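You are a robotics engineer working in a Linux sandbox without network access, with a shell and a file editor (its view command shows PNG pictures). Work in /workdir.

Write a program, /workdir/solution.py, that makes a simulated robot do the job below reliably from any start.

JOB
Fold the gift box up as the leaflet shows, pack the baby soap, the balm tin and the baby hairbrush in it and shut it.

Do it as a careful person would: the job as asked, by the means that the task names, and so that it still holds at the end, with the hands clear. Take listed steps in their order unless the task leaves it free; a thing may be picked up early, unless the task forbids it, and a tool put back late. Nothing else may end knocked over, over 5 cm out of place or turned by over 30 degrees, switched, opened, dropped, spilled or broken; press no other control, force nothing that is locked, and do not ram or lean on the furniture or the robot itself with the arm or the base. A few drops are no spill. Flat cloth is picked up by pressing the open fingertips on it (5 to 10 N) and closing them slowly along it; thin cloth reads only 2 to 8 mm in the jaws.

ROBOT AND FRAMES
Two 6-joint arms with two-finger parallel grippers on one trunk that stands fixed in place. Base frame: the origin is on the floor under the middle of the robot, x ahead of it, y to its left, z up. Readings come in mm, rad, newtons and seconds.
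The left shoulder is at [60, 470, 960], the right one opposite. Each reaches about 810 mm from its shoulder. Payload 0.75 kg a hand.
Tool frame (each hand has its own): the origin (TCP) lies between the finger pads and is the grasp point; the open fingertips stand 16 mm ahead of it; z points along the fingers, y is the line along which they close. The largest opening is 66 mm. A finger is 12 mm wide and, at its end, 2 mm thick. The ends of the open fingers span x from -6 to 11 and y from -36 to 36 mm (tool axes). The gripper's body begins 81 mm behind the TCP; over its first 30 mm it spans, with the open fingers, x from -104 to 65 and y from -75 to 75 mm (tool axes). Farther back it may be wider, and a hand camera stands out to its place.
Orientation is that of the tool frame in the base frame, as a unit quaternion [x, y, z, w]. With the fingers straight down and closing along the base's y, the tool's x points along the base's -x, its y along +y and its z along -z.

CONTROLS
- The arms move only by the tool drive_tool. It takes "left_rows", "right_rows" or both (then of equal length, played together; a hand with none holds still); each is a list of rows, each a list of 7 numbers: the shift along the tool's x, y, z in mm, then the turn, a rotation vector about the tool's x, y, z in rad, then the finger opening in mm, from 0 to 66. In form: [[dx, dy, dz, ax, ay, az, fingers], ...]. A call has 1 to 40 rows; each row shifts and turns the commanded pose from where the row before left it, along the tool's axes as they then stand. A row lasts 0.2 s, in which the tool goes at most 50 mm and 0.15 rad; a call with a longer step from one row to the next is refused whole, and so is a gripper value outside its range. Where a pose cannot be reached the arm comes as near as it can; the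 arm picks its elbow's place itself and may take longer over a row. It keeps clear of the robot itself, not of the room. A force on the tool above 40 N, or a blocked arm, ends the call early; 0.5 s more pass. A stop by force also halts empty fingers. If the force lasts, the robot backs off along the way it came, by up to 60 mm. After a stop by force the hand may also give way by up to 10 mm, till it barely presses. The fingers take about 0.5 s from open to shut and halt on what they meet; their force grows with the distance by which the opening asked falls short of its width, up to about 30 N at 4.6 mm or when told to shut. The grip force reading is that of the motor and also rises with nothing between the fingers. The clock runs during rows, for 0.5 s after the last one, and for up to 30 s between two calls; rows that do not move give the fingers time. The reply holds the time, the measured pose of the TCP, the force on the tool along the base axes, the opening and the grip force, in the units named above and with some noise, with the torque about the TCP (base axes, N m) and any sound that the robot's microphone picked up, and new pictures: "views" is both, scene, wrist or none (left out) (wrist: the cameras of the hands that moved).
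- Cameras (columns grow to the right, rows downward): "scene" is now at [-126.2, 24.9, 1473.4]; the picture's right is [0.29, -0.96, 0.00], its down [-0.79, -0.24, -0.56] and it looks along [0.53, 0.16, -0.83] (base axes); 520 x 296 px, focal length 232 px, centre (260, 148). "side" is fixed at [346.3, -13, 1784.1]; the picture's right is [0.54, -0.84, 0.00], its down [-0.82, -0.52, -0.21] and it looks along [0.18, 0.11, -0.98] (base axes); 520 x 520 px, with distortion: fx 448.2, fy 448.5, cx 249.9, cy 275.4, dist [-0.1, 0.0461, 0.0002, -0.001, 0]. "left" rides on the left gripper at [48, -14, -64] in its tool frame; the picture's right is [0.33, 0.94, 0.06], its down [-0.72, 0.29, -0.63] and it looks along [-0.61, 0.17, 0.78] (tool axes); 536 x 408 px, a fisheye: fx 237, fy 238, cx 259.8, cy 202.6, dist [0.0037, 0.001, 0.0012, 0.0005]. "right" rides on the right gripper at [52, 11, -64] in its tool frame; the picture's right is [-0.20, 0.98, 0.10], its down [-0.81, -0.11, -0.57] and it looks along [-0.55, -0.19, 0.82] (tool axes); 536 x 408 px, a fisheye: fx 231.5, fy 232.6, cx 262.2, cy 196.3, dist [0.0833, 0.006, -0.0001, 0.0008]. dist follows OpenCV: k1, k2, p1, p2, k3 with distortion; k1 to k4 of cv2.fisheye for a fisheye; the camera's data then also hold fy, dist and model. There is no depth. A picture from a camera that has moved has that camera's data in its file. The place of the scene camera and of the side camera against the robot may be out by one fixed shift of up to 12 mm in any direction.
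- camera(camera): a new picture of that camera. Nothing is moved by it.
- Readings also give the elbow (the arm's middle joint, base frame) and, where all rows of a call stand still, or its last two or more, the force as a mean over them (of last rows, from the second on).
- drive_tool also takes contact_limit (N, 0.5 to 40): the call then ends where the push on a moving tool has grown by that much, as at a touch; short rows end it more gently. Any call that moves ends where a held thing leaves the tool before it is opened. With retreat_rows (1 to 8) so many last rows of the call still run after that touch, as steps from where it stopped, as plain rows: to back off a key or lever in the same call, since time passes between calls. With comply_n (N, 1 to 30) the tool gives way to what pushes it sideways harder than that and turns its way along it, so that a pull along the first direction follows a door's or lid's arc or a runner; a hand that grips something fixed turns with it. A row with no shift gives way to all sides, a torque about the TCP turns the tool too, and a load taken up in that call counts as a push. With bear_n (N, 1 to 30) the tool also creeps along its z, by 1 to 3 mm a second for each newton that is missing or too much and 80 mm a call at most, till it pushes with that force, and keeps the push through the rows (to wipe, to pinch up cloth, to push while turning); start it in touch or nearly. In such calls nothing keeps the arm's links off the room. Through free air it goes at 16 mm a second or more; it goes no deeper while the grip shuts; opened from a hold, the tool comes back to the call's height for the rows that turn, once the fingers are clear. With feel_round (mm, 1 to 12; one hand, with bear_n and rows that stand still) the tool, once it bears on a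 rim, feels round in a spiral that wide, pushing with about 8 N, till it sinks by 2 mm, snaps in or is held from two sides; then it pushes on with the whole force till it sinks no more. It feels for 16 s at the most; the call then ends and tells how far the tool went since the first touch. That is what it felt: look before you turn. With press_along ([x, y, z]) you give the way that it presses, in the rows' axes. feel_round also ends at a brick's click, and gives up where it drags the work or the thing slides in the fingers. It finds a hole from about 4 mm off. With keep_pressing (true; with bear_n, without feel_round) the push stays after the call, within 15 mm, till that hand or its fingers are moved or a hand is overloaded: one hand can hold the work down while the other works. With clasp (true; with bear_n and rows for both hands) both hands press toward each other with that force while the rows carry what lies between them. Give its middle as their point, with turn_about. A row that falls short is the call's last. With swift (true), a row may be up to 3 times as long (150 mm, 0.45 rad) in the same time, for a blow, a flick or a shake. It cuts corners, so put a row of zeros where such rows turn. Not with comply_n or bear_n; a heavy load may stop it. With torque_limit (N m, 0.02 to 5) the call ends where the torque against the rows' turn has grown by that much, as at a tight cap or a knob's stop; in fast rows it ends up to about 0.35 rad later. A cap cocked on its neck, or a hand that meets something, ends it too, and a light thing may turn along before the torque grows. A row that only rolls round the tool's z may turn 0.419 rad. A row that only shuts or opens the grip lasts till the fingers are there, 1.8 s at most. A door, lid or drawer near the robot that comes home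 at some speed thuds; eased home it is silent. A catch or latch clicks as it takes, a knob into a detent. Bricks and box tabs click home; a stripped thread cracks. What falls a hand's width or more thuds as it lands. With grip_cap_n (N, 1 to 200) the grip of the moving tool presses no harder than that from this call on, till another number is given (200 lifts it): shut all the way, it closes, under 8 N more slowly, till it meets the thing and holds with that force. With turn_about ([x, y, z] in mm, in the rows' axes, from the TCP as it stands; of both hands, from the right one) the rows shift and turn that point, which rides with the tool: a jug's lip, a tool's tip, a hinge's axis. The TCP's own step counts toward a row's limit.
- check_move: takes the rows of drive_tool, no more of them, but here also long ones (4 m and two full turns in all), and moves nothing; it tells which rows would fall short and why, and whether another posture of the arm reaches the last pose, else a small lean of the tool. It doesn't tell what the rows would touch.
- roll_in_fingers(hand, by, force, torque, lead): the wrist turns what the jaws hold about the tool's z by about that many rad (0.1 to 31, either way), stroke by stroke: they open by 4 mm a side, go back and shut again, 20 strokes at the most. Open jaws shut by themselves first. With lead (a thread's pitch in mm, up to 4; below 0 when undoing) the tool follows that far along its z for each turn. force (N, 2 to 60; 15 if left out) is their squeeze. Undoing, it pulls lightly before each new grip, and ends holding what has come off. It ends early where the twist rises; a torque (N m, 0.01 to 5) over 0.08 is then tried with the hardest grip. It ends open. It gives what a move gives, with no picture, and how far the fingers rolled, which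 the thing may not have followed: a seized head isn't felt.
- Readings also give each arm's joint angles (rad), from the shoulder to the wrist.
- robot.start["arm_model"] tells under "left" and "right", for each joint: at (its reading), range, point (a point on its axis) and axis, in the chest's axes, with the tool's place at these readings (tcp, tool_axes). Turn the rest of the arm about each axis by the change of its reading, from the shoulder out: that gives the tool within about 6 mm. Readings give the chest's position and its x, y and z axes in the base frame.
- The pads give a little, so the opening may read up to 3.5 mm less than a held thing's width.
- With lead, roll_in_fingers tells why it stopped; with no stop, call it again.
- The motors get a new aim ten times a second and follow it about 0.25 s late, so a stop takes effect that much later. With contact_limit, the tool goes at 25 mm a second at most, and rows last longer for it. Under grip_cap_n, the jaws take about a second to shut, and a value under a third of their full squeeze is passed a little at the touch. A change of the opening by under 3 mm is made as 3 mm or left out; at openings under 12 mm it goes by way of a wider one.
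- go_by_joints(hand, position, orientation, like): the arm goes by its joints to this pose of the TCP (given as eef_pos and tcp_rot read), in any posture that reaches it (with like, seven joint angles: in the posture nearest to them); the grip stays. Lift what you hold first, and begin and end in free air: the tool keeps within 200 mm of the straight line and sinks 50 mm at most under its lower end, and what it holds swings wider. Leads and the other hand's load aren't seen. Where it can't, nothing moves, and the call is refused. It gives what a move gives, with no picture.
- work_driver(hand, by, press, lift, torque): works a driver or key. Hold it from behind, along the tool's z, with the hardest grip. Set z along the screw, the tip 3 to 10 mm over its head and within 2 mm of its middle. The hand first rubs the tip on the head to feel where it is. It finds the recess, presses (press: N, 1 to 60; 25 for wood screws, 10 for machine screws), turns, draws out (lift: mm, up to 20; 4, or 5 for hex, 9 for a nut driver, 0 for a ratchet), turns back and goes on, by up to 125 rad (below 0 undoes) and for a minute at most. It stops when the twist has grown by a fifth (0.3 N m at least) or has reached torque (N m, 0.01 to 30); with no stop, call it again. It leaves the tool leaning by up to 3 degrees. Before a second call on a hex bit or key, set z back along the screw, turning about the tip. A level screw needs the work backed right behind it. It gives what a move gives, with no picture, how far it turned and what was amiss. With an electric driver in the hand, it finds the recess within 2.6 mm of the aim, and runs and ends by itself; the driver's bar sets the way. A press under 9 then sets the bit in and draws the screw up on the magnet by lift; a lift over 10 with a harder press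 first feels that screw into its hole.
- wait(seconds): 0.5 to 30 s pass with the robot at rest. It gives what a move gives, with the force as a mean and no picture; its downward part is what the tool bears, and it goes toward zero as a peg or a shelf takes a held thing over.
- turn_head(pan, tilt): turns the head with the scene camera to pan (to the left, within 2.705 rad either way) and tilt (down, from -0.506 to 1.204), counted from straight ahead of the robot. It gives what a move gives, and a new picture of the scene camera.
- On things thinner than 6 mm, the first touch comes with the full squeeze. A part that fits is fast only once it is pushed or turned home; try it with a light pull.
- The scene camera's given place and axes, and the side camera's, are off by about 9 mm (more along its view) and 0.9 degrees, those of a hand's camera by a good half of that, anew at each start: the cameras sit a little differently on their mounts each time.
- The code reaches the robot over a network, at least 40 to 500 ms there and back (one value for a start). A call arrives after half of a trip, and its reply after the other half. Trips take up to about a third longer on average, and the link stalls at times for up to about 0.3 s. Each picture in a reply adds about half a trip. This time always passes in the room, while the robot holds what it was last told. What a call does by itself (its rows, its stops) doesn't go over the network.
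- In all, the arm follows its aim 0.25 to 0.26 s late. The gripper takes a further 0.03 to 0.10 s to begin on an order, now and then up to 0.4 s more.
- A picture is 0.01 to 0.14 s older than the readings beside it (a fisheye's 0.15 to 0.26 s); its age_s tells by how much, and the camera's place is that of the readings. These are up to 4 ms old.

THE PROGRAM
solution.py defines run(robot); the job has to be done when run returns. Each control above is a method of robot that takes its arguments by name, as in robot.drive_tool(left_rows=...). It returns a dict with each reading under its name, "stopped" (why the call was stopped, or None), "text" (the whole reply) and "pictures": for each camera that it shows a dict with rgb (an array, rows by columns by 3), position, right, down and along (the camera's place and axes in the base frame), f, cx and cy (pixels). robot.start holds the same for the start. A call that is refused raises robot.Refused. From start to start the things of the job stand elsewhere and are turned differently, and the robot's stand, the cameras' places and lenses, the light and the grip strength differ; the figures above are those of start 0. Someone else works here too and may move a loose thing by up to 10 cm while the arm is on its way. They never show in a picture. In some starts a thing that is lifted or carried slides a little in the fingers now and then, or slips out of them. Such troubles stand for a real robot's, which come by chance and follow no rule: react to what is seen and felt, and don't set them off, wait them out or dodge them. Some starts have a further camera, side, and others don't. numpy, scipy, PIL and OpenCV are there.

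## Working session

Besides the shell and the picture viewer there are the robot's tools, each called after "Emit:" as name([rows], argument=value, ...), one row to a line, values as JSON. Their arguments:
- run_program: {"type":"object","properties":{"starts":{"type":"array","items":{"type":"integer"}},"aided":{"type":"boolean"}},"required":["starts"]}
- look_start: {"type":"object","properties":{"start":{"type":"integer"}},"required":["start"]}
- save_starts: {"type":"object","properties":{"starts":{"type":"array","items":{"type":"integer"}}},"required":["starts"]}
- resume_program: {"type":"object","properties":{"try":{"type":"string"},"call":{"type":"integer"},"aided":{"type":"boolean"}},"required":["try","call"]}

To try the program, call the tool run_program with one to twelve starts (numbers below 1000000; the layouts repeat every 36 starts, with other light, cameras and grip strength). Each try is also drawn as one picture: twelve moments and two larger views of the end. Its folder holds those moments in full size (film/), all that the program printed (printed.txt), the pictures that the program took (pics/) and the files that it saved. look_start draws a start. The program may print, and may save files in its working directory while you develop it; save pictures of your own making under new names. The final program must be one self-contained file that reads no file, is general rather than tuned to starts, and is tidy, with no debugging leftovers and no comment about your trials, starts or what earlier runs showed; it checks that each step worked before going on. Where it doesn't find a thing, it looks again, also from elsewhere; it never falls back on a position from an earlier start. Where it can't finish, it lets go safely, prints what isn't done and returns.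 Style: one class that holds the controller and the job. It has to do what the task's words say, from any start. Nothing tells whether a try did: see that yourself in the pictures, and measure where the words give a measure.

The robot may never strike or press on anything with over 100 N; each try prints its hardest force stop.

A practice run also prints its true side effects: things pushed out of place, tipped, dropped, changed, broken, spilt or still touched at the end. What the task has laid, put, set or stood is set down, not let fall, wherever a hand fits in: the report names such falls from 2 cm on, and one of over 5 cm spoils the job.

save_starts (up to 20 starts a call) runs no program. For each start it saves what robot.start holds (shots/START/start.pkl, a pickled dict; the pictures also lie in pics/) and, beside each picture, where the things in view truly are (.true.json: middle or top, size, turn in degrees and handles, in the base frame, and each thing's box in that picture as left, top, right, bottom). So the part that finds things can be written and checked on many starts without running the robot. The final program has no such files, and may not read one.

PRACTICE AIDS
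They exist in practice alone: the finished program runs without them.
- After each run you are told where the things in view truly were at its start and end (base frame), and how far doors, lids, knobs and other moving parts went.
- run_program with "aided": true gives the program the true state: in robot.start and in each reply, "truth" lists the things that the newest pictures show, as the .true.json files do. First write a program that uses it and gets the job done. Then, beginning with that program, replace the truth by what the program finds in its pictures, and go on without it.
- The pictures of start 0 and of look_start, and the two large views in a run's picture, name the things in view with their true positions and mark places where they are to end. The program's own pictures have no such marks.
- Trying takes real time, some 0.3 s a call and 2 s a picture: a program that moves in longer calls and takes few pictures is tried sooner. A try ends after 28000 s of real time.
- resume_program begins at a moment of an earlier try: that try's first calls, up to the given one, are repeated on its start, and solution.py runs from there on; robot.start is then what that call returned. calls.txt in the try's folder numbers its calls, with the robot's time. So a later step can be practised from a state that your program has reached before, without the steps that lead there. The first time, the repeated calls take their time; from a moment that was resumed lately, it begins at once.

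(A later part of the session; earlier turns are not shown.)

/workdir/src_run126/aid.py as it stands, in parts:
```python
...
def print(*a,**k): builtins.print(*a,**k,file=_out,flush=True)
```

Emit:
run_program(starts=[380,381,382,383,384,385,386,387,388,389])

```text
start 380: the program ran to its end; ended at 2928 s after 1171 calls; force stops 2, the hardest at 40 N; side effects: none; picture: runs/126_start380/film.png
truly, at the start (base frame, mm): gift box middle [346.0, 266.0, 742.0], turned -41.0 degrees; baby soap middle [343.0, 31.0, 752.0], turned -66.0 degrees; gift box inside top [347.0, 267.0, 744.0], turned -41.0 degrees; balm tin middle [413.0, -68.0, 752.0], turned 23.0 degrees; baby hairbrush middle [505.0, 32.0, 751.0], turned 105.0 degrees; gift box right front ear middle [353.0, 104.0, 742.0], turned to -0.0 degrees (shut 90.0, open 0.0); gift box front wall middle [270.0, 178.0, 742.0], turned to -0.0 degrees (shut 90.0, open 0.0); gift box inner wall middle [234.0, 136.0, 742.0], turned to 0.0 degrees (shut 90.0, open 0.0); gift box right side middle [430.0, 193.0, 742.0], turned to 0.0 degrees (shut 90.0, open 0.0); gift box left side middle [261.0, 338.0, 742.0], turned to 0.0 degrees (shut 90.0, open 0.0); gift box wall top middle [252.0, 156.0, 742.0], turned to -0.0 degrees (shut 90.0, open 0.0); gift box back wall middle [421.0, 354.0, 742.0], turned to -0.0 degrees (shut 90.0, open 0.0); gift box left front ear middle [185.0, 249.0, 742.0], turned to -0.0 degrees (shut 90.0, open 0.0); gift box right back ear middle [505.0, 281.0, 742.0], turned to 0.0 degrees (shut 90.0, open 0.0); gift box left back ear middle [337.0, 426.0, 742.0], turned to 0.0 degrees (shut 90.0, open 0.0); gift box lid middle [494.0, 438.0, 742.0], turned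 to 0.0 degrees (shut 90.0, open 0.0)
truly, at the end (base frame, mm): gift box middle [408.0, 3.0, 742.0], turned 3.0 degrees; baby soap middle [434.0, -31.0, 755.0], turned -179.0 degrees; gift box inside top [408.0, 5.0, 744.0], turned 3.0 degrees; balm tin middle [444.0, 44.0, 755.0], turned -7.0 degrees; baby hairbrush middle [358.0, 4.0, 754.0], turned 93.0 degrees
truly, parts that move: gift box right front ear turns from 90 (shut) to 0 (open) degrees: -0 at the start, -75.3 to 172 on the way, 89.6 at the end; gift box front wall turns from 90 (shut) to 0 (open) degrees: -0 at the start, -0.1 to 91.3 on the way, 89.4 at the end; gift box inner wall turns from 90 (shut) to 0 (open) degrees: 0 at the start, 0 to 109.6 on the way, 90.2 at the end; gift box right side turns from 90 (shut) to 0 (open) degrees: 0 at the start, 0 to 160.1 on the way, 89.6 at the end; gift box left side turns from 90 (shut) to 0 (open) degrees: 0 at the start, 0 to 161.2 on the way, 89.6 at the end; gift box wall top turns from 90 (shut) to 0 (open) degrees: -0 at the start, -0.4 to 98.2 on the way, 89 at the end; gift box back wall turns from 90 (shut) to 0 (open) degrees: -0 at the start, -0 to 91.3 on the way, 87.7 at the end; gift box left front ear turns from 90 (shut) to 0 (open) degrees: -0 at the start, -78.9 to 170.3 on the way, 89.6 at the end
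Setback: stopped in row 7 (left hand): the force on the tool passed its limit at 40 N 
Setback: stopped in row 3 (left hand): the force on the tool passed its limit at 40 N 
The box is folded, packed and shut.

start 381: the program ran to its end; ended at 2887 s after 1181 calls; force stops 0; side effects: none; picture: runs/126_start381/film.png
truly, at the start (base frame, mm): gift box middle [413.0, 292.0, 738.0], turned -22.0 degrees; baby soap middle [402.0, -174.0, 747.0], turned 115.0 degrees; gift box inside top [413.0, 293.0, 739.0], turned -22.0 degrees; balm tin middle [335.0, -27.0, 747.0], turned 148.0 degrees; baby hairbrush middle [570.0, 36.0, 746.0], turned 11.0 degrees; gift box left side middle [309.0, 332.0, 738.0], turned to 0.0 degrees (shut 90.0, open 0.0); gift box front wall middle [370.0, 183.0, 738.0], turned to -0.0 degrees (shut 90.0, open 0.0); gift box left front ear middle [266.0, 223.0, 738.0], turned to -0.0 degrees (shut 90.0, open 0.0); gift box wall top middle [360.0, 157.0, 738.0], turned to -0.0 degrees (shut 90.0, open 0.0); gift box back wall middle [455.0, 400.0, 738.0], turned to -0.0 degrees (shut 90.0, open 0.0); gift box left back ear middle [352.0, 440.0, 738.0], turned to 0.0 degrees (shut 90.0, open 0.0); gift box right side middle [516.0, 251.0, 738.0], turned to 0.0 degrees (shut 90.0, open 0.0); gift box inner wall middle [350.0, 132.0, 738.0], turned to 0.0 degrees (shut 90.0, open 0.0); gift box right front ear middle [473.0, 142.0, 738.0], turned to -0.0 degrees (shut 90.0, open 0.0); gift box right back ear middle [558.0, 359.0, 738.0], turned to 0.0 degrees (shut 90.0, open 0.0); gift box lid middle [496.0, 503.0, 738.0], turned to 0.0 degrees (shut 90.0, open 0.0)
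truly, at the end (base frame, mm): gift box middle [421.0, 16.0, 738.0], turned 6.0 degrees; baby soap middle [388.0, 56.0, 750.0], turned 6.0 degrees; gift box inside top [421.0, 18.0, 739.0], turned 6.0 degrees; balm tin middle [461.0, 27.0, 750.0], turned 49.0 degrees; baby hairbrush middle [427.0, -26.0, 749.0], turned 2.0 degrees
truly, parts that move: gift box left side turns from 90 (shut) to 0 (open) degrees: 0 at the start, 0 to 161.3 on the way, 91.2 at the end; gift box front wall turns from 90 (shut) to 0 (open) degrees: -0 at the start, -0.1 to 91.3 on the way, 89.4 at the end; gift box left front ear turns from 90 (shut) to 0 (open) degrees: -0 at the start, -78.9 to 166.3 on the way, 89.6 at the end; gift box wall top turns from 90 (shut) to 0 (open) degrees: -0 at the start, -0.1 to 98.3 on the way, 89.4 at the end; gift box back wall turns from 90 (shut) to 0 (open) degrees: -0 at the start, -0.1 to 90.7 on the way, 87.6 at the end; gift box left back ear turns from 90 (shut) to 0 (open) degrees: 0 at the start, -78.9 to 168.3 on the way, 89.5 at the end; gift box right side turns from 90 (shut) to 0 (open) degrees: 0 at the start, 0 to 160.7 on the way, 91.2 at the end; gift box inner wall turns from 90 (shut) to 0 (open) degrees: 0 at the start, -0.1 to 100.6 on the way, 89.7 at the end
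The box is folded, packed and shut.

start 382: the program ran to its end; ended at 3099 s after 1259 calls; force stops 3, the hardest at 49 N; side effects: none; picture: runs/126_start382/film.png
truly, at the start (base frame, mm): gift box middle [451.0, 173.0, 741.0], turned 10.0 degrees; baby soap middle [402.0, -113.0, 751.0], turned -65.0 degrees; gift box inside top [451.0, 175.0, 742.0], turned 10.0 degrees; balm tin middle [417.0, -255.0, 750.0], turned -143.0 degrees; baby hairbrush middle [557.0, -218.0, 749.0], turned 143.0 degrees; gift box left side middle [342.0, 154.0, 741.0], turned to 0.0 degrees (shut 90.0, open 0.0); gift box left front ear middle [362.0, 39.0, 741.0], turned to -0.0 degrees (shut 90.0, open 0.0); gift box front wall middle [471.0, 59.0, 741.0], turned to -0.0 degrees (shut 90.0, open 0.0); gift box wall top middle [476.0, 31.0, 741.0], turned to -0.0 degrees (shut 90.0, open 0.0); gift box left back ear middle [322.0, 268.0, 741.0], turned to 0.0 degrees (shut 90.0, open 0.0); gift box inner wall middle [480.0, 4.0, 741.0], turned to 0.0 degrees (shut 90.0, open 0.0); gift box back wall middle [431.0, 288.0, 741.0], turned to -0.0 degrees (shut 90.0, open 0.0); gift box right side middle [561.0, 192.0, 741.0], turned to 0.0 degrees (shut 90.0, open 0.0); gift box right front ear middle [581.0, 77.0, 741.0], turned to -0.0 degrees (shut 90.0, open 0.0); gift box left lid wing middle [312.0, 383.0, 741.0], turned to 0.0 degrees (shut 90.0, open 0.0); gift box right back ear middle [541.0, 306.0, 741.0], turned to 0.0 degrees (shut 90.0, open 0.0)
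truly, at the end (base frame, mm): gift box middle [429.0, 25.0, 741.0], turned 4.0 degrees; baby soap middle [399.0, 67.0, 754.0], turned 4.0 degrees; gift box inside top [429.0, 27.0, 742.0], turned 4.0 degrees; balm tin middle [465.0, 34.0, 753.0], turned 41.0 degrees; baby hairbrush middle [423.0, -17.0, 752.0], turned 0.0 degrees
truly, parts that move: gift box left side turns from 90 (shut) to 0 (open) degrees: 0 at the start, 0 to 159.8 on the way, 89.6 at the end; gift box left front ear turns from 90 (shut) to 0 (open) degrees: -0 at the start, -74.4 to 164 on the way, 89.6 at the end; gift box front wall turns from 90 (shut) to 0 (open) degrees: -0 at the start, -0.1 to 91.3 on the way, 89.4 at the end; gift box wall top turns from 90 (shut) to 0 (open) degrees: -0 at the start, -0.3 to 97.4 on the way, 90.4 at the end; gift box left back ear turns from 90 (shut) to 0 (open) degrees: 0 at the start, -74.4 to 163.9 on the way, 89.4 at the end; gift box inner wall turns from 90 (shut) to 0 (open) degrees: 0 at the start, 0 to 109 on the way, 88.7 at the end; gift box back wall turns from 90 (shut) to 0 (open) degrees: -0 at the start, -0.1 to 90.7 on the way, 87.6 at the end; gift box right side turns from 90 (shut) to 0 (open) degrees: 0 at the start, 0 to 160.6 on the way, 91.1 at the end
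Setback: stopped in row 5 (left hand): the force on the tool passed its limit at 49 N 
Setback: stopped in row 5 (left hand): the force on the tool passed its limit at 45 N 
Setback: stopped in row 4 (left hand): the force on the tool passed its limit at 46 N 
The box is folded, packed and shut.

start 383: the program ran to its end; ended at 3192 s after 1200 calls; force stops 0; side effects: none; picture: runs/126_start383/film.png
truly, at the start (base frame, mm): gift box middle [427.0, 271.0, 746.0], turned 7.0 degrees; baby soap middle [330.0, -30.0, 756.0], turned -103.0 degrees; gift box inside top [427.0, 272.0, 747.0], turned 7.0 degrees; balm tin middle [508.0, -14.0, 754.0], turned -30.0 degrees; baby hairbrush middle [525.0, -208.0, 754.0], turned -112.0 degrees; gift box left front ear middle [332.0, 140.0, 746.0], turned to -0.0 degrees (shut 90.0, open 0.0); gift box left side middle [317.0, 256.0, 746.0], turned to 0.0 degrees (shut 90.0, open 0.0); gift box inner wall middle [449.0, 100.0, 746.0], turned to 0.0 degrees (shut 90.0, open 0.0); gift box front wall middle [442.0, 155.0, 746.0], turned to -0.0 degrees (shut 90.0, open 0.0); gift box wall top middle [445.0, 128.0, 746.0], turned to -0.0 degrees (shut 90.0, open 0.0); gift box left back ear middle [302.0, 371.0, 746.0], turned to 0.0 degrees (shut 90.0, open 0.0); gift box right front ear middle [552.0, 168.0, 746.0], turned to -0.0 degrees (shut 90.0, open 0.0); gift box back wall middle [412.0, 386.0, 746.0], turned to -0.0 degrees (shut 90.0, open 0.0)
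truly, at the end (base frame, mm): gift box middle [413.0, 27.0, 746.0], turned 0.0 degrees; baby soap middle [382.0, -6.0, 759.0], turned 1.0 degrees; gift box inside top [413.0, 29.0, 747.0], turned 0.0 degrees; balm tin middle [377.0, 73.0, 757.0], turned 25.0 degrees; baby hairbrush middle [464.0, 28.0, 757.0], turned 86.0 degrees; gift box left back ear middle [353.0, 115.0, 770.0], turned to 89.7 degrees (shut 90.0, open 0.0)
truly, parts that move: gift box left front ear turns from 90 (shut) to 0 (open) degrees: -0 at the start, -78.7 to 168.6 on the way, 89.6 at the end; gift box left side turns from 90 (shut) to 0 (open) degrees: 0 at the start, 0 to 161.1 on the way, 89.6 at the end; gift box inner wall turns from 90 (shut) to 0 (open) degrees: 0 at the start, -0.5 to 104.3 on the way, 89.2 at the end; gift box front wall turns from 90 (shut) to 0 (open) degrees: -0 at the start, -0.1 to 91.3 on the way, 89.4 at the end; gift box wall top turns from 90 (shut) to 0 (open) degrees: -0 at the start, -0.3 to 97.7 on the way, 89.9 at the end; gift box left back ear turns from 90 (shut) to 0 (open) degrees: 0 at the start, -78.7 to 170.3 on the way, 89.7 at the end; gift box right front ear turns from 90 (shut) to 0 (open) degrees: -0 at the start, -75.7 to 170.5 on the way, 89.6 at the end; gift box back wall turns from 90 (shut) to 0 (open) degrees: -0 at the start, -0 to 91.1 on the way, 87.7 at the end
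Setback: stopped in row 6 (right hand): the held thing left the tool; the commanded pose is now the measured one
Setback: stopped in row 6 (right hand): the held thing left the tool; the commanded pose is now the measured one
The box is folded, packed and shut.

start 384: the program ran to its end; ended at 2797 s after 1121 calls; force stops 0; side effects: none; picture: runs/126_start384/film.png
truly, at the start (base frame, mm): gift box middle [363.0, 221.0, 744.0], turned 3.0 degrees; baby soap middle [478.0, -105.0, 752.0], turned -79.0 degrees; gift box inside top [362.0, 223.0, 745.0], turned 3.0 degrees; balm tin middle [322.0, -75.0, 753.0], turned -63.0 degrees; baby hairbrush middle [533.0, -14.0, 752.0], turned 152.0 degrees; gift box back wall middle [356.0, 337.0, 744.0], turned to -0.0 degrees (shut 90.0, open 0.0); gift box right side middle [474.0, 228.0, 744.0], turned to 0.0 degrees (shut 90.0, open 0.0); gift box left side middle [252.0, 215.0, 744.0], turned to 0.0 degrees (shut 90.0, open 0.0); gift box right back ear middle [467.0, 343.0, 744.0], turned to 0.0 degrees (shut 90.0, open 0.0); gift box left back ear middle [245.0, 330.0, 744.0], turned to 0.0 degrees (shut 90.0, open 0.0); gift box inner wall middle [373.0, 50.0, 744.0], turned to 0.0 degrees (shut 90.0, open 0.0); gift box wall top middle [371.0, 77.0, 744.0], turned to -0.0 degrees (shut 90.0, open 0.0); gift box front wall middle [369.0, 105.0, 744.0], turned to -0.0 degrees (shut 90.0, open 0.0); gift box lid middle [349.0, 448.0, 744.0], turned to 0.0 degrees (shut 90.0, open 0.0); gift box left front ear middle [259.0, 97.0, 744.0], turned to -0.0 degrees (shut 90.0, open 0.0); gift box right front ear middle [480.0, 110.0, 744.0], turned to -0.0 degrees (shut 90.0, open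 0.0)
truly, at the end (base frame, mm): gift box middle [397.0, 16.0, 744.0], turned 3.0 degrees; baby soap middle [433.0, 56.0, 755.0], turned 94.0 degrees; gift box inside top [397.0, 18.0, 745.0], turned 3.0 degrees; balm tin middle [366.0, 57.0, 756.0], turned -51.0 degrees; baby hairbrush middle [396.0, -27.0, 755.0], turned 1.0 degrees
truly, parts that move: gift box back wall turns from 90 (shut) to 0 (open) degrees: -0 at the start, -0 to 91.2 on the way, 87.9 at the end; gift box right side turns from 90 (shut) to 0 (open) degrees: 0 at the start, 0 to 160.1 on the way, 89.6 at the end; gift box left side turns from 90 (shut) to 0 (open) degrees: 0 at the start, 0 to 154 on the way, 89.6 at the end; gift box right back ear turns from 90 (shut) to 0 (open) degrees: 0 at the start, -75.1 to 162.1 on the way, 89.4 at the end; gift box left back ear turns from 90 (shut) to 0 (open) degrees: 0 at the start, -53.8 to 172 on the way, 91 at the end; gift box inner wall turns from 90 (shut) to 0 (open) degrees: 0 at the start, 0 to 109.4 on the way, 89.3 at the end; gift box wall top turns from 90 (shut) to 0 (open) degrees: -0 at the start, -0.2 to 97.9 on the way, 89.9 at the end; gift box front wall turns from 90 (shut) to 0 (open) degrees: -0 at the start, -0.1 to 92.9 on the way, 89.4 at the end
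Setback: no brush is seen at [542. -10.]
The box is folded, packed and shut.

start 385: the program ran to its end; ended at 2935 s after 1211 calls; force stops 0; side effects: none; picture: runs/126_start385/film.png
truly, at the start (base frame, mm): gift box middle [366.0, 357.0, 742.0], turned 0.0 degrees; baby soap middle [355.0, -81.0, 751.0], turned 140.0 degrees; gift box inside top [366.0, 359.0, 744.0], turned 0.0 degrees; balm tin middle [480.0, 111.0, 751.0], turned -96.0 degrees; baby hairbrush middle [552.0, -108.0, 751.0], turned -180.0 degrees; gift box front wall middle [366.0, 241.0, 742.0], turned to -0.0 degrees (shut 90.0, open 0.0); gift box wall top middle [366.0, 213.0, 742.0], turned to -0.0 degrees (shut 90.0, open 0.0); gift box inner wall middle [367.0, 186.0, 742.0], turned to 0.0 degrees (shut 90.0, open 0.0); gift box right front ear middle [477.0, 240.0, 742.0], turned to -0.0 degrees (shut 90.0, open 0.0); gift box left front ear middle [255.0, 239.0, 742.0], turned to -0.0 degrees (shut 90.0, open 0.0); gift box right side middle [477.0, 358.0, 742.0], turned to 0.0 degrees (shut 90.0, open 0.0); gift box left side middle [254.0, 356.0, 742.0], turned to -0.0 degrees (shut 90.0, open 0.0); gift box back wall middle [365.0, 473.0, 742.0], turned to -0.0 degrees (shut 90.0, open 0.0); gift box right back ear middle [476.0, 474.0, 742.0], turned to 0.0 degrees (shut 90.0, open 0.0); gift box left back ear middle [254.0, 472.0, 742.0], turned to 0.0 degrees (shut 90.0, open 0.0)
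truly, at the end (base frame, mm): gift box middle [407.0, 34.0, 742.0], turned 3.0 degrees; baby soap middle [382.0, 0.0, 754.0], turned 2.0 degrees; gift box inside top [407.0, 36.0, 744.0], turned 3.0 degrees; balm tin middle [389.0, 73.0, 754.0], turned 60.0 degrees; baby hairbrush middle [458.0, 39.0, 754.0], turned 90.0 degrees; gift box left back ear middle [345.0, 120.0, 766.0], turned to 89.5 degrees (shut 90.0, open 0.0)
truly, parts that move: gift box front wall turns from 90 (shut) to 0 (open) degrees: -0 at the start, -0.1 to 91.1 on the way, 89.4 at the end; gift box wall top turns from 90 (shut) to 0 (open) degrees: -0 at the start, -0.5 to 97.4 on the way, 89.4 at the end; gift box inner wall turns from 90 (shut) to 0 (open) degrees: 0 at the start, 0 to 108.9 on the way, 89.8 at the end; gift box right front ear turns from 90 (shut) to 0 (open) degrees: -0 at the start, -75.2 to 167.9 on the way, 89.6 at the end; gift box left front ear turns from 90 (shut) to 0 (open) degrees: -0 at the start, -77.7 to 170.1 on the way, 89.6 at the end; gift box right side turns from 90 (shut) to 0 (open) degrees: 0 at the start, 0 to 160.1 on the way, 89.9 at the end; gift box left side turns from 90 (shut) to 0 (open) degrees: -0 at the start, -0 to 160.7 on the way, 91.3 at the end; gift box back wall turns from 90 (shut) to 0 (open) degrees: -0 at the start, -0.1 to 90.5 on the way, 87.6 at the end
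Setback: stopped in row 21 (right hand): the held thing left the tool; the commanded pose is now the measured one
Setback: the tin is not in the hand
The box is folded, packed and shut.

start 386: the program ran to its end; ended at 2942 s after 1171 calls; force stops 0; side effects: none; picture: runs/126_start386/film.png
truly, at the start (base frame, mm): gift box middle [392.0, 60.0, 737.0], turned 5.0 degrees; baby soap middle [384.0, -190.0, 747.0], turned -95.0 degrees; gift box inside top [392.0, 62.0, 739.0], turned 5.0 degrees; balm tin middle [253.0, -188.0, 747.0], turned -15.0 degrees; baby hairbrush middle [520.0, -233.0, 746.0], turned 85.0 degrees; gift box left side middle [281.0, 51.0, 737.0], turned to 0.0 degrees (shut 90.0, open 0.0); gift box front wall middle [402.0, -55.0, 737.0], turned to -0.0 degrees (shut 90.0, open 0.0); gift box left front ear middle [291.0, -66.0, 737.0], turned to -0.0 degrees (shut 90.0, open 0.0); gift box wall top middle [404.0, -83.0, 737.0], turned to -0.0 degrees (shut 90.0, open 0.0); gift box back wall middle [383.0, 176.0, 737.0], turned to -0.0 degrees (shut 90.0, open 0.0); gift box left back ear middle [272.0, 167.0, 737.0], turned to 0.0 degrees (shut 90.0, open 0.0); gift box right side middle [503.0, 70.0, 737.0], turned to 0.0 degrees (shut 90.0, open 0.0); gift box inner wall middle [406.0, -111.0, 737.0], turned to 0.0 degrees (shut 90.0, open 0.0); gift box right front ear middle [513.0, -47.0, 737.0], turned to -0.0 degrees (shut 90.0, open 0.0); gift box right back ear middle [493.0, 185.0, 737.0], turned to 0.0 degrees (shut 90.0, open 0.0); gift box lid middle [374.0, 287.0, 737.0], turned to 0.0 degrees (shut 90.0, open 0.0)
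truly, at the end (base frame, mm): gift box middle [416.0, 41.0, 737.0], turned 3.0 degrees; baby soap middle [385.0, 77.0, 750.0], turned -177.0 degrees; gift box inside top [416.0, 42.0, 739.0], turned 3.0 degrees; balm tin middle [455.0, 88.0, 750.0], turned -131.0 degrees; baby hairbrush middle [408.0, -2.0, 749.0], turned -2.0 degrees; gift box left back ear middle [353.0, 126.0, 761.0], turned to 89.6 degrees (shut 90.0, open 0.0)
truly, parts that move: gift box left side turns from 90 (shut) to 0 (open) degrees: 0 at the start, 0 to 159.8 on the way, 91.4 at the end; gift box front wall turns from 90 (shut) to 0 (open) degrees: -0 at the start, -0.1 to 91.3 on the way, 89.4 at the end; gift box left front ear turns from 90 (shut) to 0 (open) degrees: -0 at the start, -74.7 to 171.2 on the way, 89.6 at the end; gift box wall top turns from 90 (shut) to 0 (open) degrees: -0 at the start, -0.2 to 97.7 on the way, 89.3 at the end; gift box back wall turns from 90 (shut) to 0 (open) degrees: -0 at the start, -0.1 to 90.5 on the way, 87.6 at the end; gift box left back ear turns from 90 (shut) to 0 (open) degrees: 0 at the start, -74.6 to 169.7 on the way, 89.6 at the end; gift box right side turns from 90 (shut) to 0 (open) degrees: 0 at the start, 0 to 159.3 on the way, 89.6 at the end; gift box inner wall turns from 90 (shut) to 0 (open) degrees: 0 at the start, 0 to 108.4 on the way, 89.9 at the end
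The box is folded, packed and shut.

start 387: the program ran to its end; ended at 3305 s after 1289 calls; force stops 0; side effects: none; picture: runs/126_start387/film.png
truly, at the start (base frame, mm): gift box middle [401.0, 158.0, 735.0], turned -6.0 degrees; baby soap middle [316.0, -126.0, 745.0], turned 115.0 degrees; gift box inside top [401.0, 159.0, 737.0], turned -6.0 degrees; balm tin middle [496.0, -125.0, 744.0], turned 2.0 degrees; baby hairbrush middle [629.0, 84.0, 744.0], turned 81.0 degrees; gift box inner wall middle [385.0, -13.0, 735.0], turned to 0.0 degrees (shut 90.0, open 0.0); gift box left front ear middle [279.0, 52.0, 735.0], turned to -0.0 degrees (shut 90.0, open 0.0); gift box wall top middle [387.0, 14.0, 735.0], turned to -0.0 degrees (shut 90.0, open 0.0); gift box front wall middle [390.0, 42.0, 735.0], turned to -0.0 degrees (shut 90.0, open 0.0); gift box back wall middle [412.0, 274.0, 735.0], turned to -0.0 degrees (shut 90.0, open 0.0); gift box left back ear middle [302.0, 284.0, 735.0], turned to 0.0 degrees (shut 90.0, open 0.0); gift box left side middle [290.0, 169.0, 735.0], turned to 0.0 degrees (shut 90.0, open 0.0); gift box lid middle [423.0, 384.0, 735.0], turned to 0.0 degrees (shut 90.0, open 0.0); gift box left lid wing middle [323.0, 397.0, 735.0], turned to 0.0 degrees (shut 90.0, open 0.0); gift box right back ear middle [523.0, 262.0, 735.0], turned to 0.0 degrees (shut 90.0, open 0.0); gift box right side middle [512.0, 147.0, 735.0], turned to 0.0 degrees (shut 90.0, open 0.0)
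truly, at the end (base frame, mm): gift box middle [415.0, -9.0, 735.0], turned 4.0 degrees; baby soap middle [453.0, 31.0, 748.0], turned -86.0 degrees; gift box inside top [415.0, -7.0, 737.0], turned 4.0 degrees; balm tin middle [376.0, 23.0, 747.0], turned -23.0 degrees; baby hairbrush middle [416.0, -52.0, 747.0], turned 2.0 degrees
truly, parts that move: gift box inner wall turns from 90 (shut) to 0 (open) degrees: 0 at the start, 0 to 101 on the way, 89.5 at the end; gift box left front ear turns from 90 (shut) to 0 (open) degrees: -0 at the start, -75.4 to 172 on the way, 89.6 at the end; gift box wall top turns from 90 (shut) to 0 (open) degrees: -0 at the start, -0.1 to 98.3 on the way, 89.7 at the end; gift box front wall turns from 90 (shut) to 0 (open) degrees: -0 at the start, -0.1 to 93 on the way, 89.4 at the end; gift box back wall turns from 90 (shut) to 0 (open) degrees: -0 at the start, -0 to 91.3 on the way, 87.6 at the end; gift box left back ear turns from 90 (shut) to 0 (open) degrees: 0 at the start, -75.3 to 167.3 on the way, 89.5 at the end; gift box left side turns from 90 (shut) to 0 (open) degrees: 0 at the start, 0 to 160 on the way, 89.6 at the end; gift box lid turns from 90 (shut) to 0 (open) degrees: 0 at the start, -1.5 to 94.6 on the way, 94.6 at the end
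Setback: no tin is seen at [ 504. -128.]
Setback: no tin is seen at [640. 116.]
Setback: no tin is seen at [406. 154.]
Setback: no tin is seen at [ 330. -120.]
Setback: no tin is seen at [330. 120.]
Setback: no tin is seen at [ 330. -360.]
Setback: no tin is seen at [330. 360.]
Setback: no tin is seen at [ 560. -120.]
Setback: no tin is seen at [560. 120.]
Setback: no tin is seen at [ 560. -360.]
Setback: no tin is seen at [560. 360.]
The box is folded, packed and shut.

start 388: the program ran to its end; ended at 3186 s after 1264 calls; force stops 0; side effects: none; picture: runs/126_start388/film.png
truly, at the start (base frame, mm): gift box middle [417.0, 281.0, 743.0], turned 47.0 degrees; baby soap middle [401.0, -74.0, 752.0], turned 96.0 degrees; gift box inside top [416.0, 282.0, 744.0], turned 47.0 degrees; balm tin middle [297.0, -58.0, 752.0], turned -43.0 degrees; baby hairbrush middle [528.0, -59.0, 751.0], turned -63.0 degrees; gift box left side middle [342.0, 199.0, 743.0], turned to 0.0 degrees (shut 90.0, open 0.0); gift box left front ear middle [428.0, 120.0, 743.0], turned to -0.0 degrees (shut 90.0, open 0.0); gift box left back ear middle [257.0, 278.0, 743.0], turned to 0.0 degrees (shut 90.0, open 0.0); gift box front wall middle [503.0, 202.0, 743.0], turned to -0.0 degrees (shut 90.0, open 0.0); gift box back wall middle [332.0, 360.0, 743.0], turned to -0.0 degrees (shut 90.0, open 0.0); gift box wall top middle [523.0, 183.0, 743.0], turned to -0.0 degrees (shut 90.0, open 0.0); gift box inner wall middle [543.0, 164.0, 743.0], turned to 0.0 degrees (shut 90.0, open 0.0); gift box right side middle [493.0, 362.0, 743.0], turned to -0.0 degrees (shut 90.0, open 0.0); gift box right front ear middle [579.0, 282.0, 743.0], turned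 to -0.0 degrees (shut 90.0, open 0.0); gift box right back ear middle [408.0, 441.0, 743.0], turned to 0.0 degrees (shut 90.0, open 0.0); gift box left lid wing middle [180.0, 364.0, 743.0], turned to 0.0 degrees (shut 90.0, open 0.0)
truly, at the end (base frame, mm): gift box middle [396.0, 23.0, 743.0], turned -2.0 degrees; baby soap middle [370.0, -11.0, 755.0], turned 179.0 degrees; gift box inside top [396.0, 25.0, 744.0], turned -2.0 degrees; balm tin middle [365.0, 65.0, 755.0], turned -117.0 degrees; baby hairbrush middle [447.0, 28.0, 755.0], turned -95.0 degrees; gift box left back ear middle [340.0, 113.0, 768.0], turned to 89.7 degrees (shut 90.0, open 0.0)
truly, parts that move: gift box left side turns from 90 (shut) to 0 (open) degrees: 0 at the start, 0 to 159.8 on the way, 89.6 at the end; gift box left front ear turns from 90 (shut) to 0 (open) degrees: -0 at the start, -74.8 to 168.2 on the way, 89.6 at the end; gift box left back ear turns from 90 (shut) to 0 (open) degrees: 0 at the start, -74.7 to 168.9 on the way, 89.7 at the end; gift box front wall turns from 90 (shut) to 0 (open) degrees: -0 at the start, -0.1 to 91.3 on the way, 89.4 at the end; gift box back wall turns from 90 (shut) to 0 (open) degrees: -0 at the start, -0.1 to 91.3 on the way, 87.7 at the end; gift box wall top turns from 90 (shut) to 0 (open) degrees: -0 at the start, -0.4 to 98.4 on the way, 87.8 at the end; gift box inner wall turns from 90 (shut) to 0 (open) degrees: 0 at the start, 0 to 108.5 on the way, 91.4 at the end; gift box right side turns from 90 (shut) to 0 (open) degrees: -0 at the start, -0 to 160.8 on the way, 89.6 at the end
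Setback: stopped in row 9 (right hand): the held thing left the tool; the commanded pose is now the measured one
The box is folded, packed and shut.

start 389: the program ran to its end; ended at 2836 s after 1185 calls; force stops 0; side effects: none; picture: runs/126_start389/film.png
truly, at the start (base frame, mm): gift box middle [457.0, 220.0, 738.0], turned 11.0 degrees; baby soap middle [372.0, -91.0, 746.0], turned 156.0 degrees; gift box inside top [457.0, 221.0, 739.0], turned 11.0 degrees; balm tin middle [296.0, 105.0, 747.0], turned 111.0 degrees; baby hairbrush middle [511.0, -57.0, 746.0], turned -113.0 degrees; gift box back wall middle [435.0, 334.0, 738.0], turned to -0.0 degrees (shut 90.0, open 0.0); gift box right back ear middle [544.0, 355.0, 738.0], turned to 0.0 degrees (shut 90.0, open 0.0); gift box right side middle [566.0, 241.0, 738.0], turned to 0.0 degrees (shut 90.0, open 0.0); gift box left back ear middle [326.0, 312.0, 738.0], turned to 0.0 degrees (shut 90.0, open 0.0); gift box left side middle [348.0, 198.0, 738.0], turned to 0.0 degrees (shut 90.0, open 0.0); gift box lid middle [413.0, 443.0, 738.0], turned to 0.0 degrees (shut 90.0, open 0.0); gift box right lid wing middle [512.0, 465.0, 738.0], turned to 0.0 degrees (shut 90.0, open 0.0); gift box front wall middle [480.0, 106.0, 738.0], turned to -0.0 degrees (shut 90.0, open 0.0); gift box left lid wing middle [313.0, 426.0, 738.0], turned to 0.0 degrees (shut 90.0, open 0.0); gift box left front ear middle [371.0, 83.0, 738.0], turned to -0.0 degrees (shut 90.0, open 0.0); gift box right front ear middle [589.0, 126.0, 738.0], turned to -0.0 degrees (shut 90.0, open 0.0)
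truly, at the end (base frame, mm): gift box middle [433.0, 14.0, 738.0], turned 5.0 degrees; baby soap middle [406.0, 53.0, 749.0], turned 5.0 degrees; gift box inside top [433.0, 16.0, 739.0], turned 5.0 degrees; balm tin middle [471.0, 27.0, 750.0], turned 70.0 degrees; baby hairbrush middle [434.0, -31.0, 749.0], turned -179.0 degrees
truly, parts that move: gift box back wall turns from 90 (shut) to 0 (open) degrees: -0 at the start, -0 to 91.3 on the way, 87.9 at the end; gift box right back ear turns from 90 (shut) to 0 (open) degrees: 0 at the start, -78 to 172 on the way, 90 at the end; gift box right side turns from 90 (shut) to 0 (open) degrees: 0 at the start, 0 to 160.8 on the way, 89.6 at the end; gift box left back ear turns from 90 (shut) to 0 (open) degrees: 0 at the start, -72.4 to 164 on the way, 89.4 at the end; gift box left side turns from 90 (shut) to 0 (open) degrees: 0 at the start, 0 to 159.2 on the way, 89.6 at the end; gift box lid turns from 90 (shut) to 0 (open) degrees: 0 at the start, -1.2 to 94.3 on the way, 94.3 at the end; gift box right lid wing turns from 90 (shut) to 0 (open) degrees: 0 at the start, 0 to 167.7 on the way, 94.3 at the end; gift box front wall turns from 90 (shut) to 0 (open) degrees: -0 at the start, -0.1 to 92.6 on the way, 89.4 at the end
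The box is folded, packed and shut.
```

```bash
cd /workdir && md5sum solution.py && ls runs/126_start380 runs/126_start380/film && python - <<'E'
from PIL import Image
import glob
print(Image.open('runs/126_start380/film.png').size)
for f in sorted(glob.glob('runs/126_start380/film/*.png'))[-3:]: print(f,Image.open(f).size)
E
for s in 383 385 388; do echo == $s; grep -n -iE "left the tool|thud" runs/126_start$s/calls.txt | cut -c1-220; done; head -3 runs/126_start383/calls.txt | cut -c1-200; grep -il thud runs/126_*/calls.txt
```

```text
5743a13fb3f678c7bf3e0485aa6ea5ee  solution.py
runs/126_start380:
calls.txt
film
film.png
pics
printed.txt
solution.py

runs/126_start380/film:
00_0s.png
01_187s.png
02_468s.png
03_906s.png
04_1140s.png
05_1441s.png
06_1790s.png
07_2220s.png
08_2364s.png
09_2545s.png
10_2713s.png
11_2928s.png
(1280, 1000)
runs/126_start380/film/09_2545s.png (640, 400)
runs/126_start380/film/10_2713s.png (640, 400)
runs/126_start380/film/11_2928s.png (640, 400)
== 383
== 385
== 388
1 3.2 s drive_tool
2 4.6 s turn_head
3 6.1 s wait
```

View /workdir/runs/126_start383/film.png

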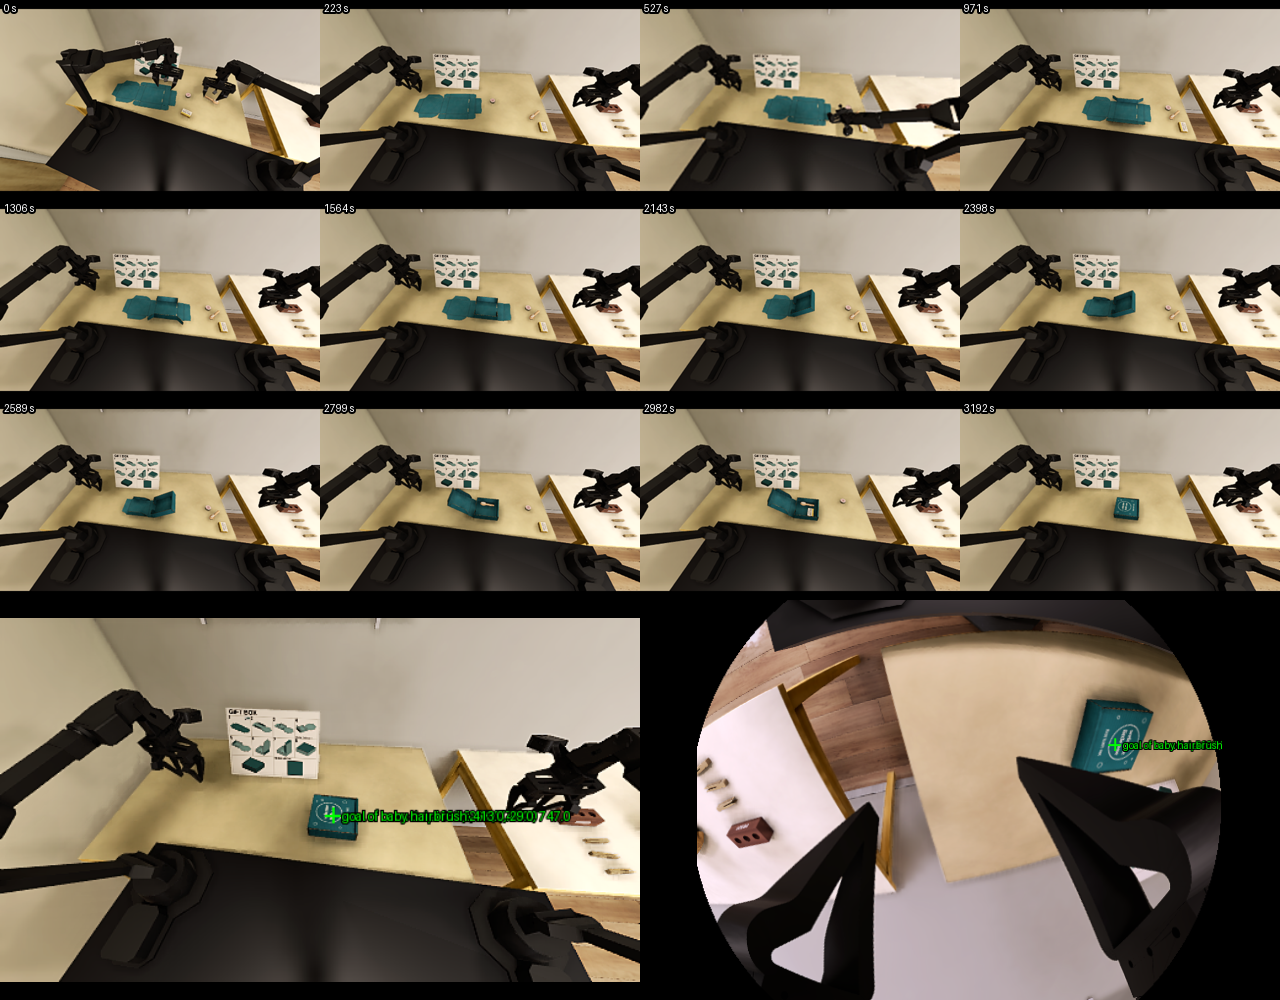

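```bash
cd /workdir && python - <<'E'
import glob,os,cv2,numpy as np
ims=[]
for s in range(380,390):
    fs=sorted([f for f in glob.glob(f'runs/126_start{s}/pics/*.png') if 'scene' not in f and 'side' not in f],key=lambda f:int(os.path.basename(f).split('_')[0]))
    end=cv2.imread(f'runs/126_start{s}/film.png')
    a=cv2.resize(cv2.imread(fs[-2]),(340,255),interpolation=cv2.INTER_AREA)
    b=cv2.resize(end[670:820,1020:1220],(340,255),interpolation=cv2.INTER_CUBIC)
    cv2.putText(a,str(s),(3,18),0,.7,(0,0,255),2);ims+=[a,b]
cv2.imwrite('tmp/ends126.png',np.vstack([np.hstack(ims[i:i+4]) for i in range(0,20,4)]))
E
cmp solution.py runs/126_start380/solution.py && echo same; grep -c "^class " solution.py; grep -n "^class \|^import\|^from" solution.py; grep -n "print(" solution.py; grep -niE "#.*(start [0-9]|trial|run [0-9]|earlier run|debug)" solution.py
```

```text
same
2
6:import re
7:from collections import Counter, namedtuple
8:from itertools import product
10:import cv2
11:import numpy as np
12:from scipy.linalg import block_diag
13:from scipy.ndimage import map_coordinates
14:from scipy.optimize import least_squares
15:from scipy.spatial import ConvexHull, cKDTree
16:from scipy.spatial.distance import cdist
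17:from scipy.spatial.transform import Rotation
197:class Setback(Exception):
577:class GiftBoxJob:
2053:            print("Setback:", str(setback).split("(the")[0])
2177:            print("The box is folded, packed and shut.")
2179:            print(f"Giving up: {trouble}. Not done: {', '.join(self.not_done())}.")
```

View /workdir/tmp/ends126.png

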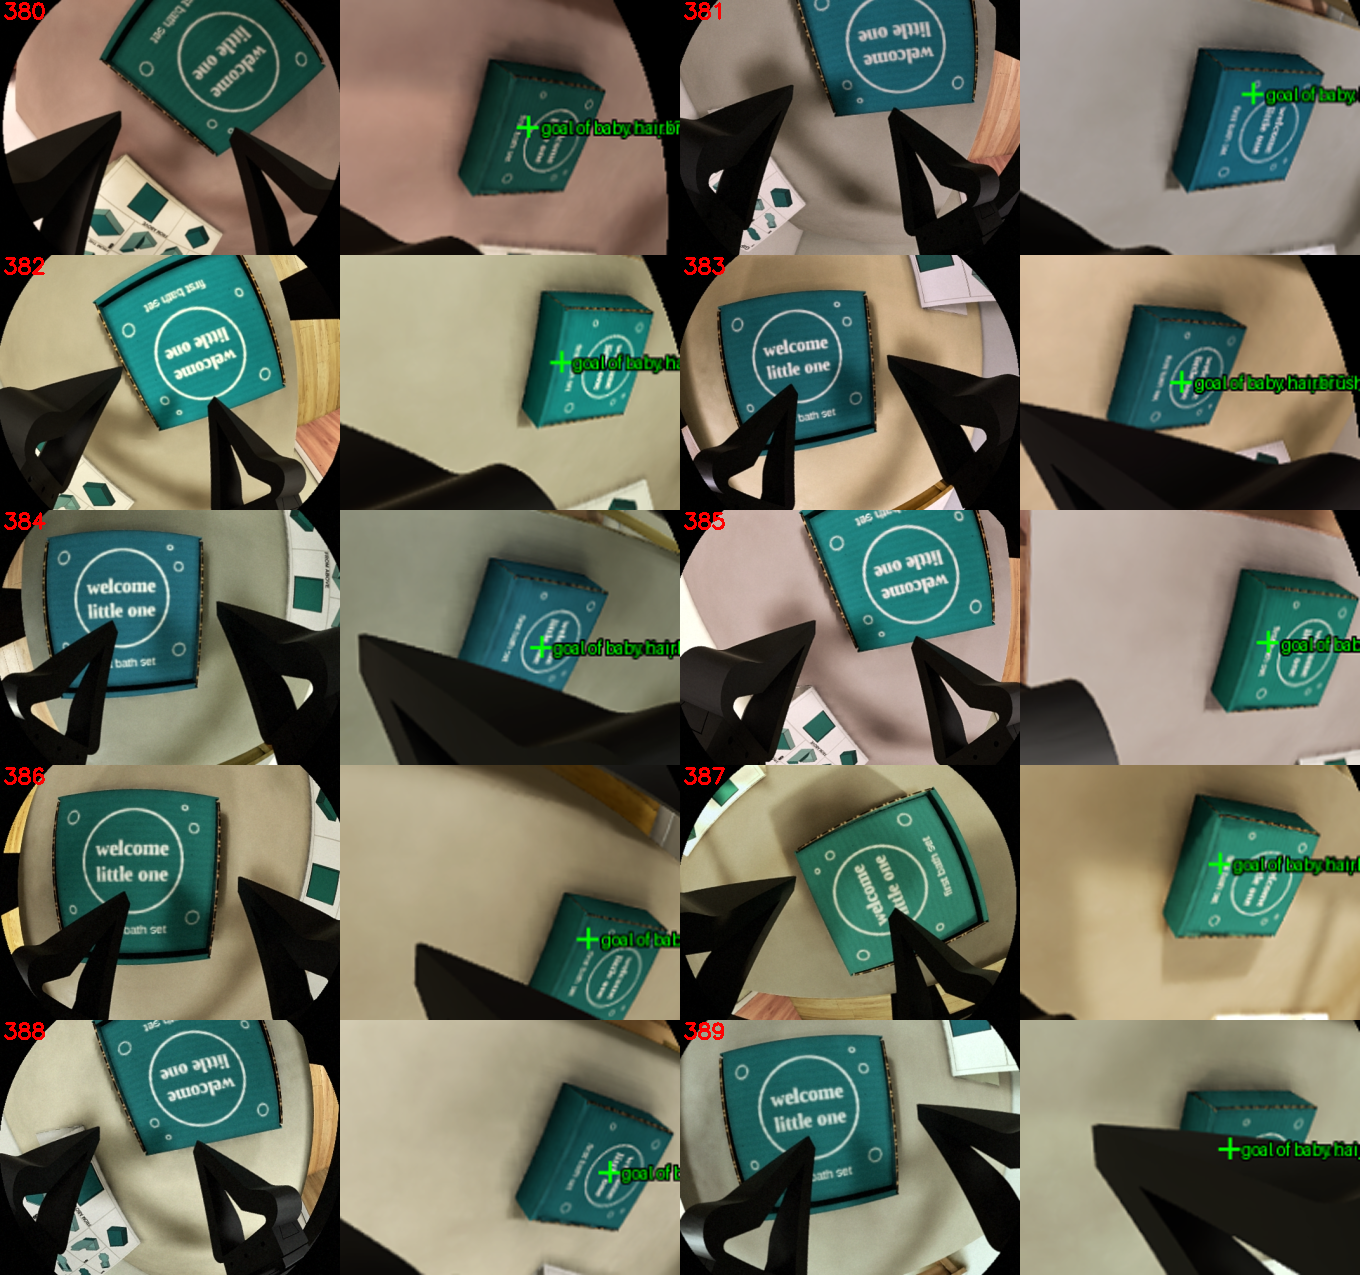

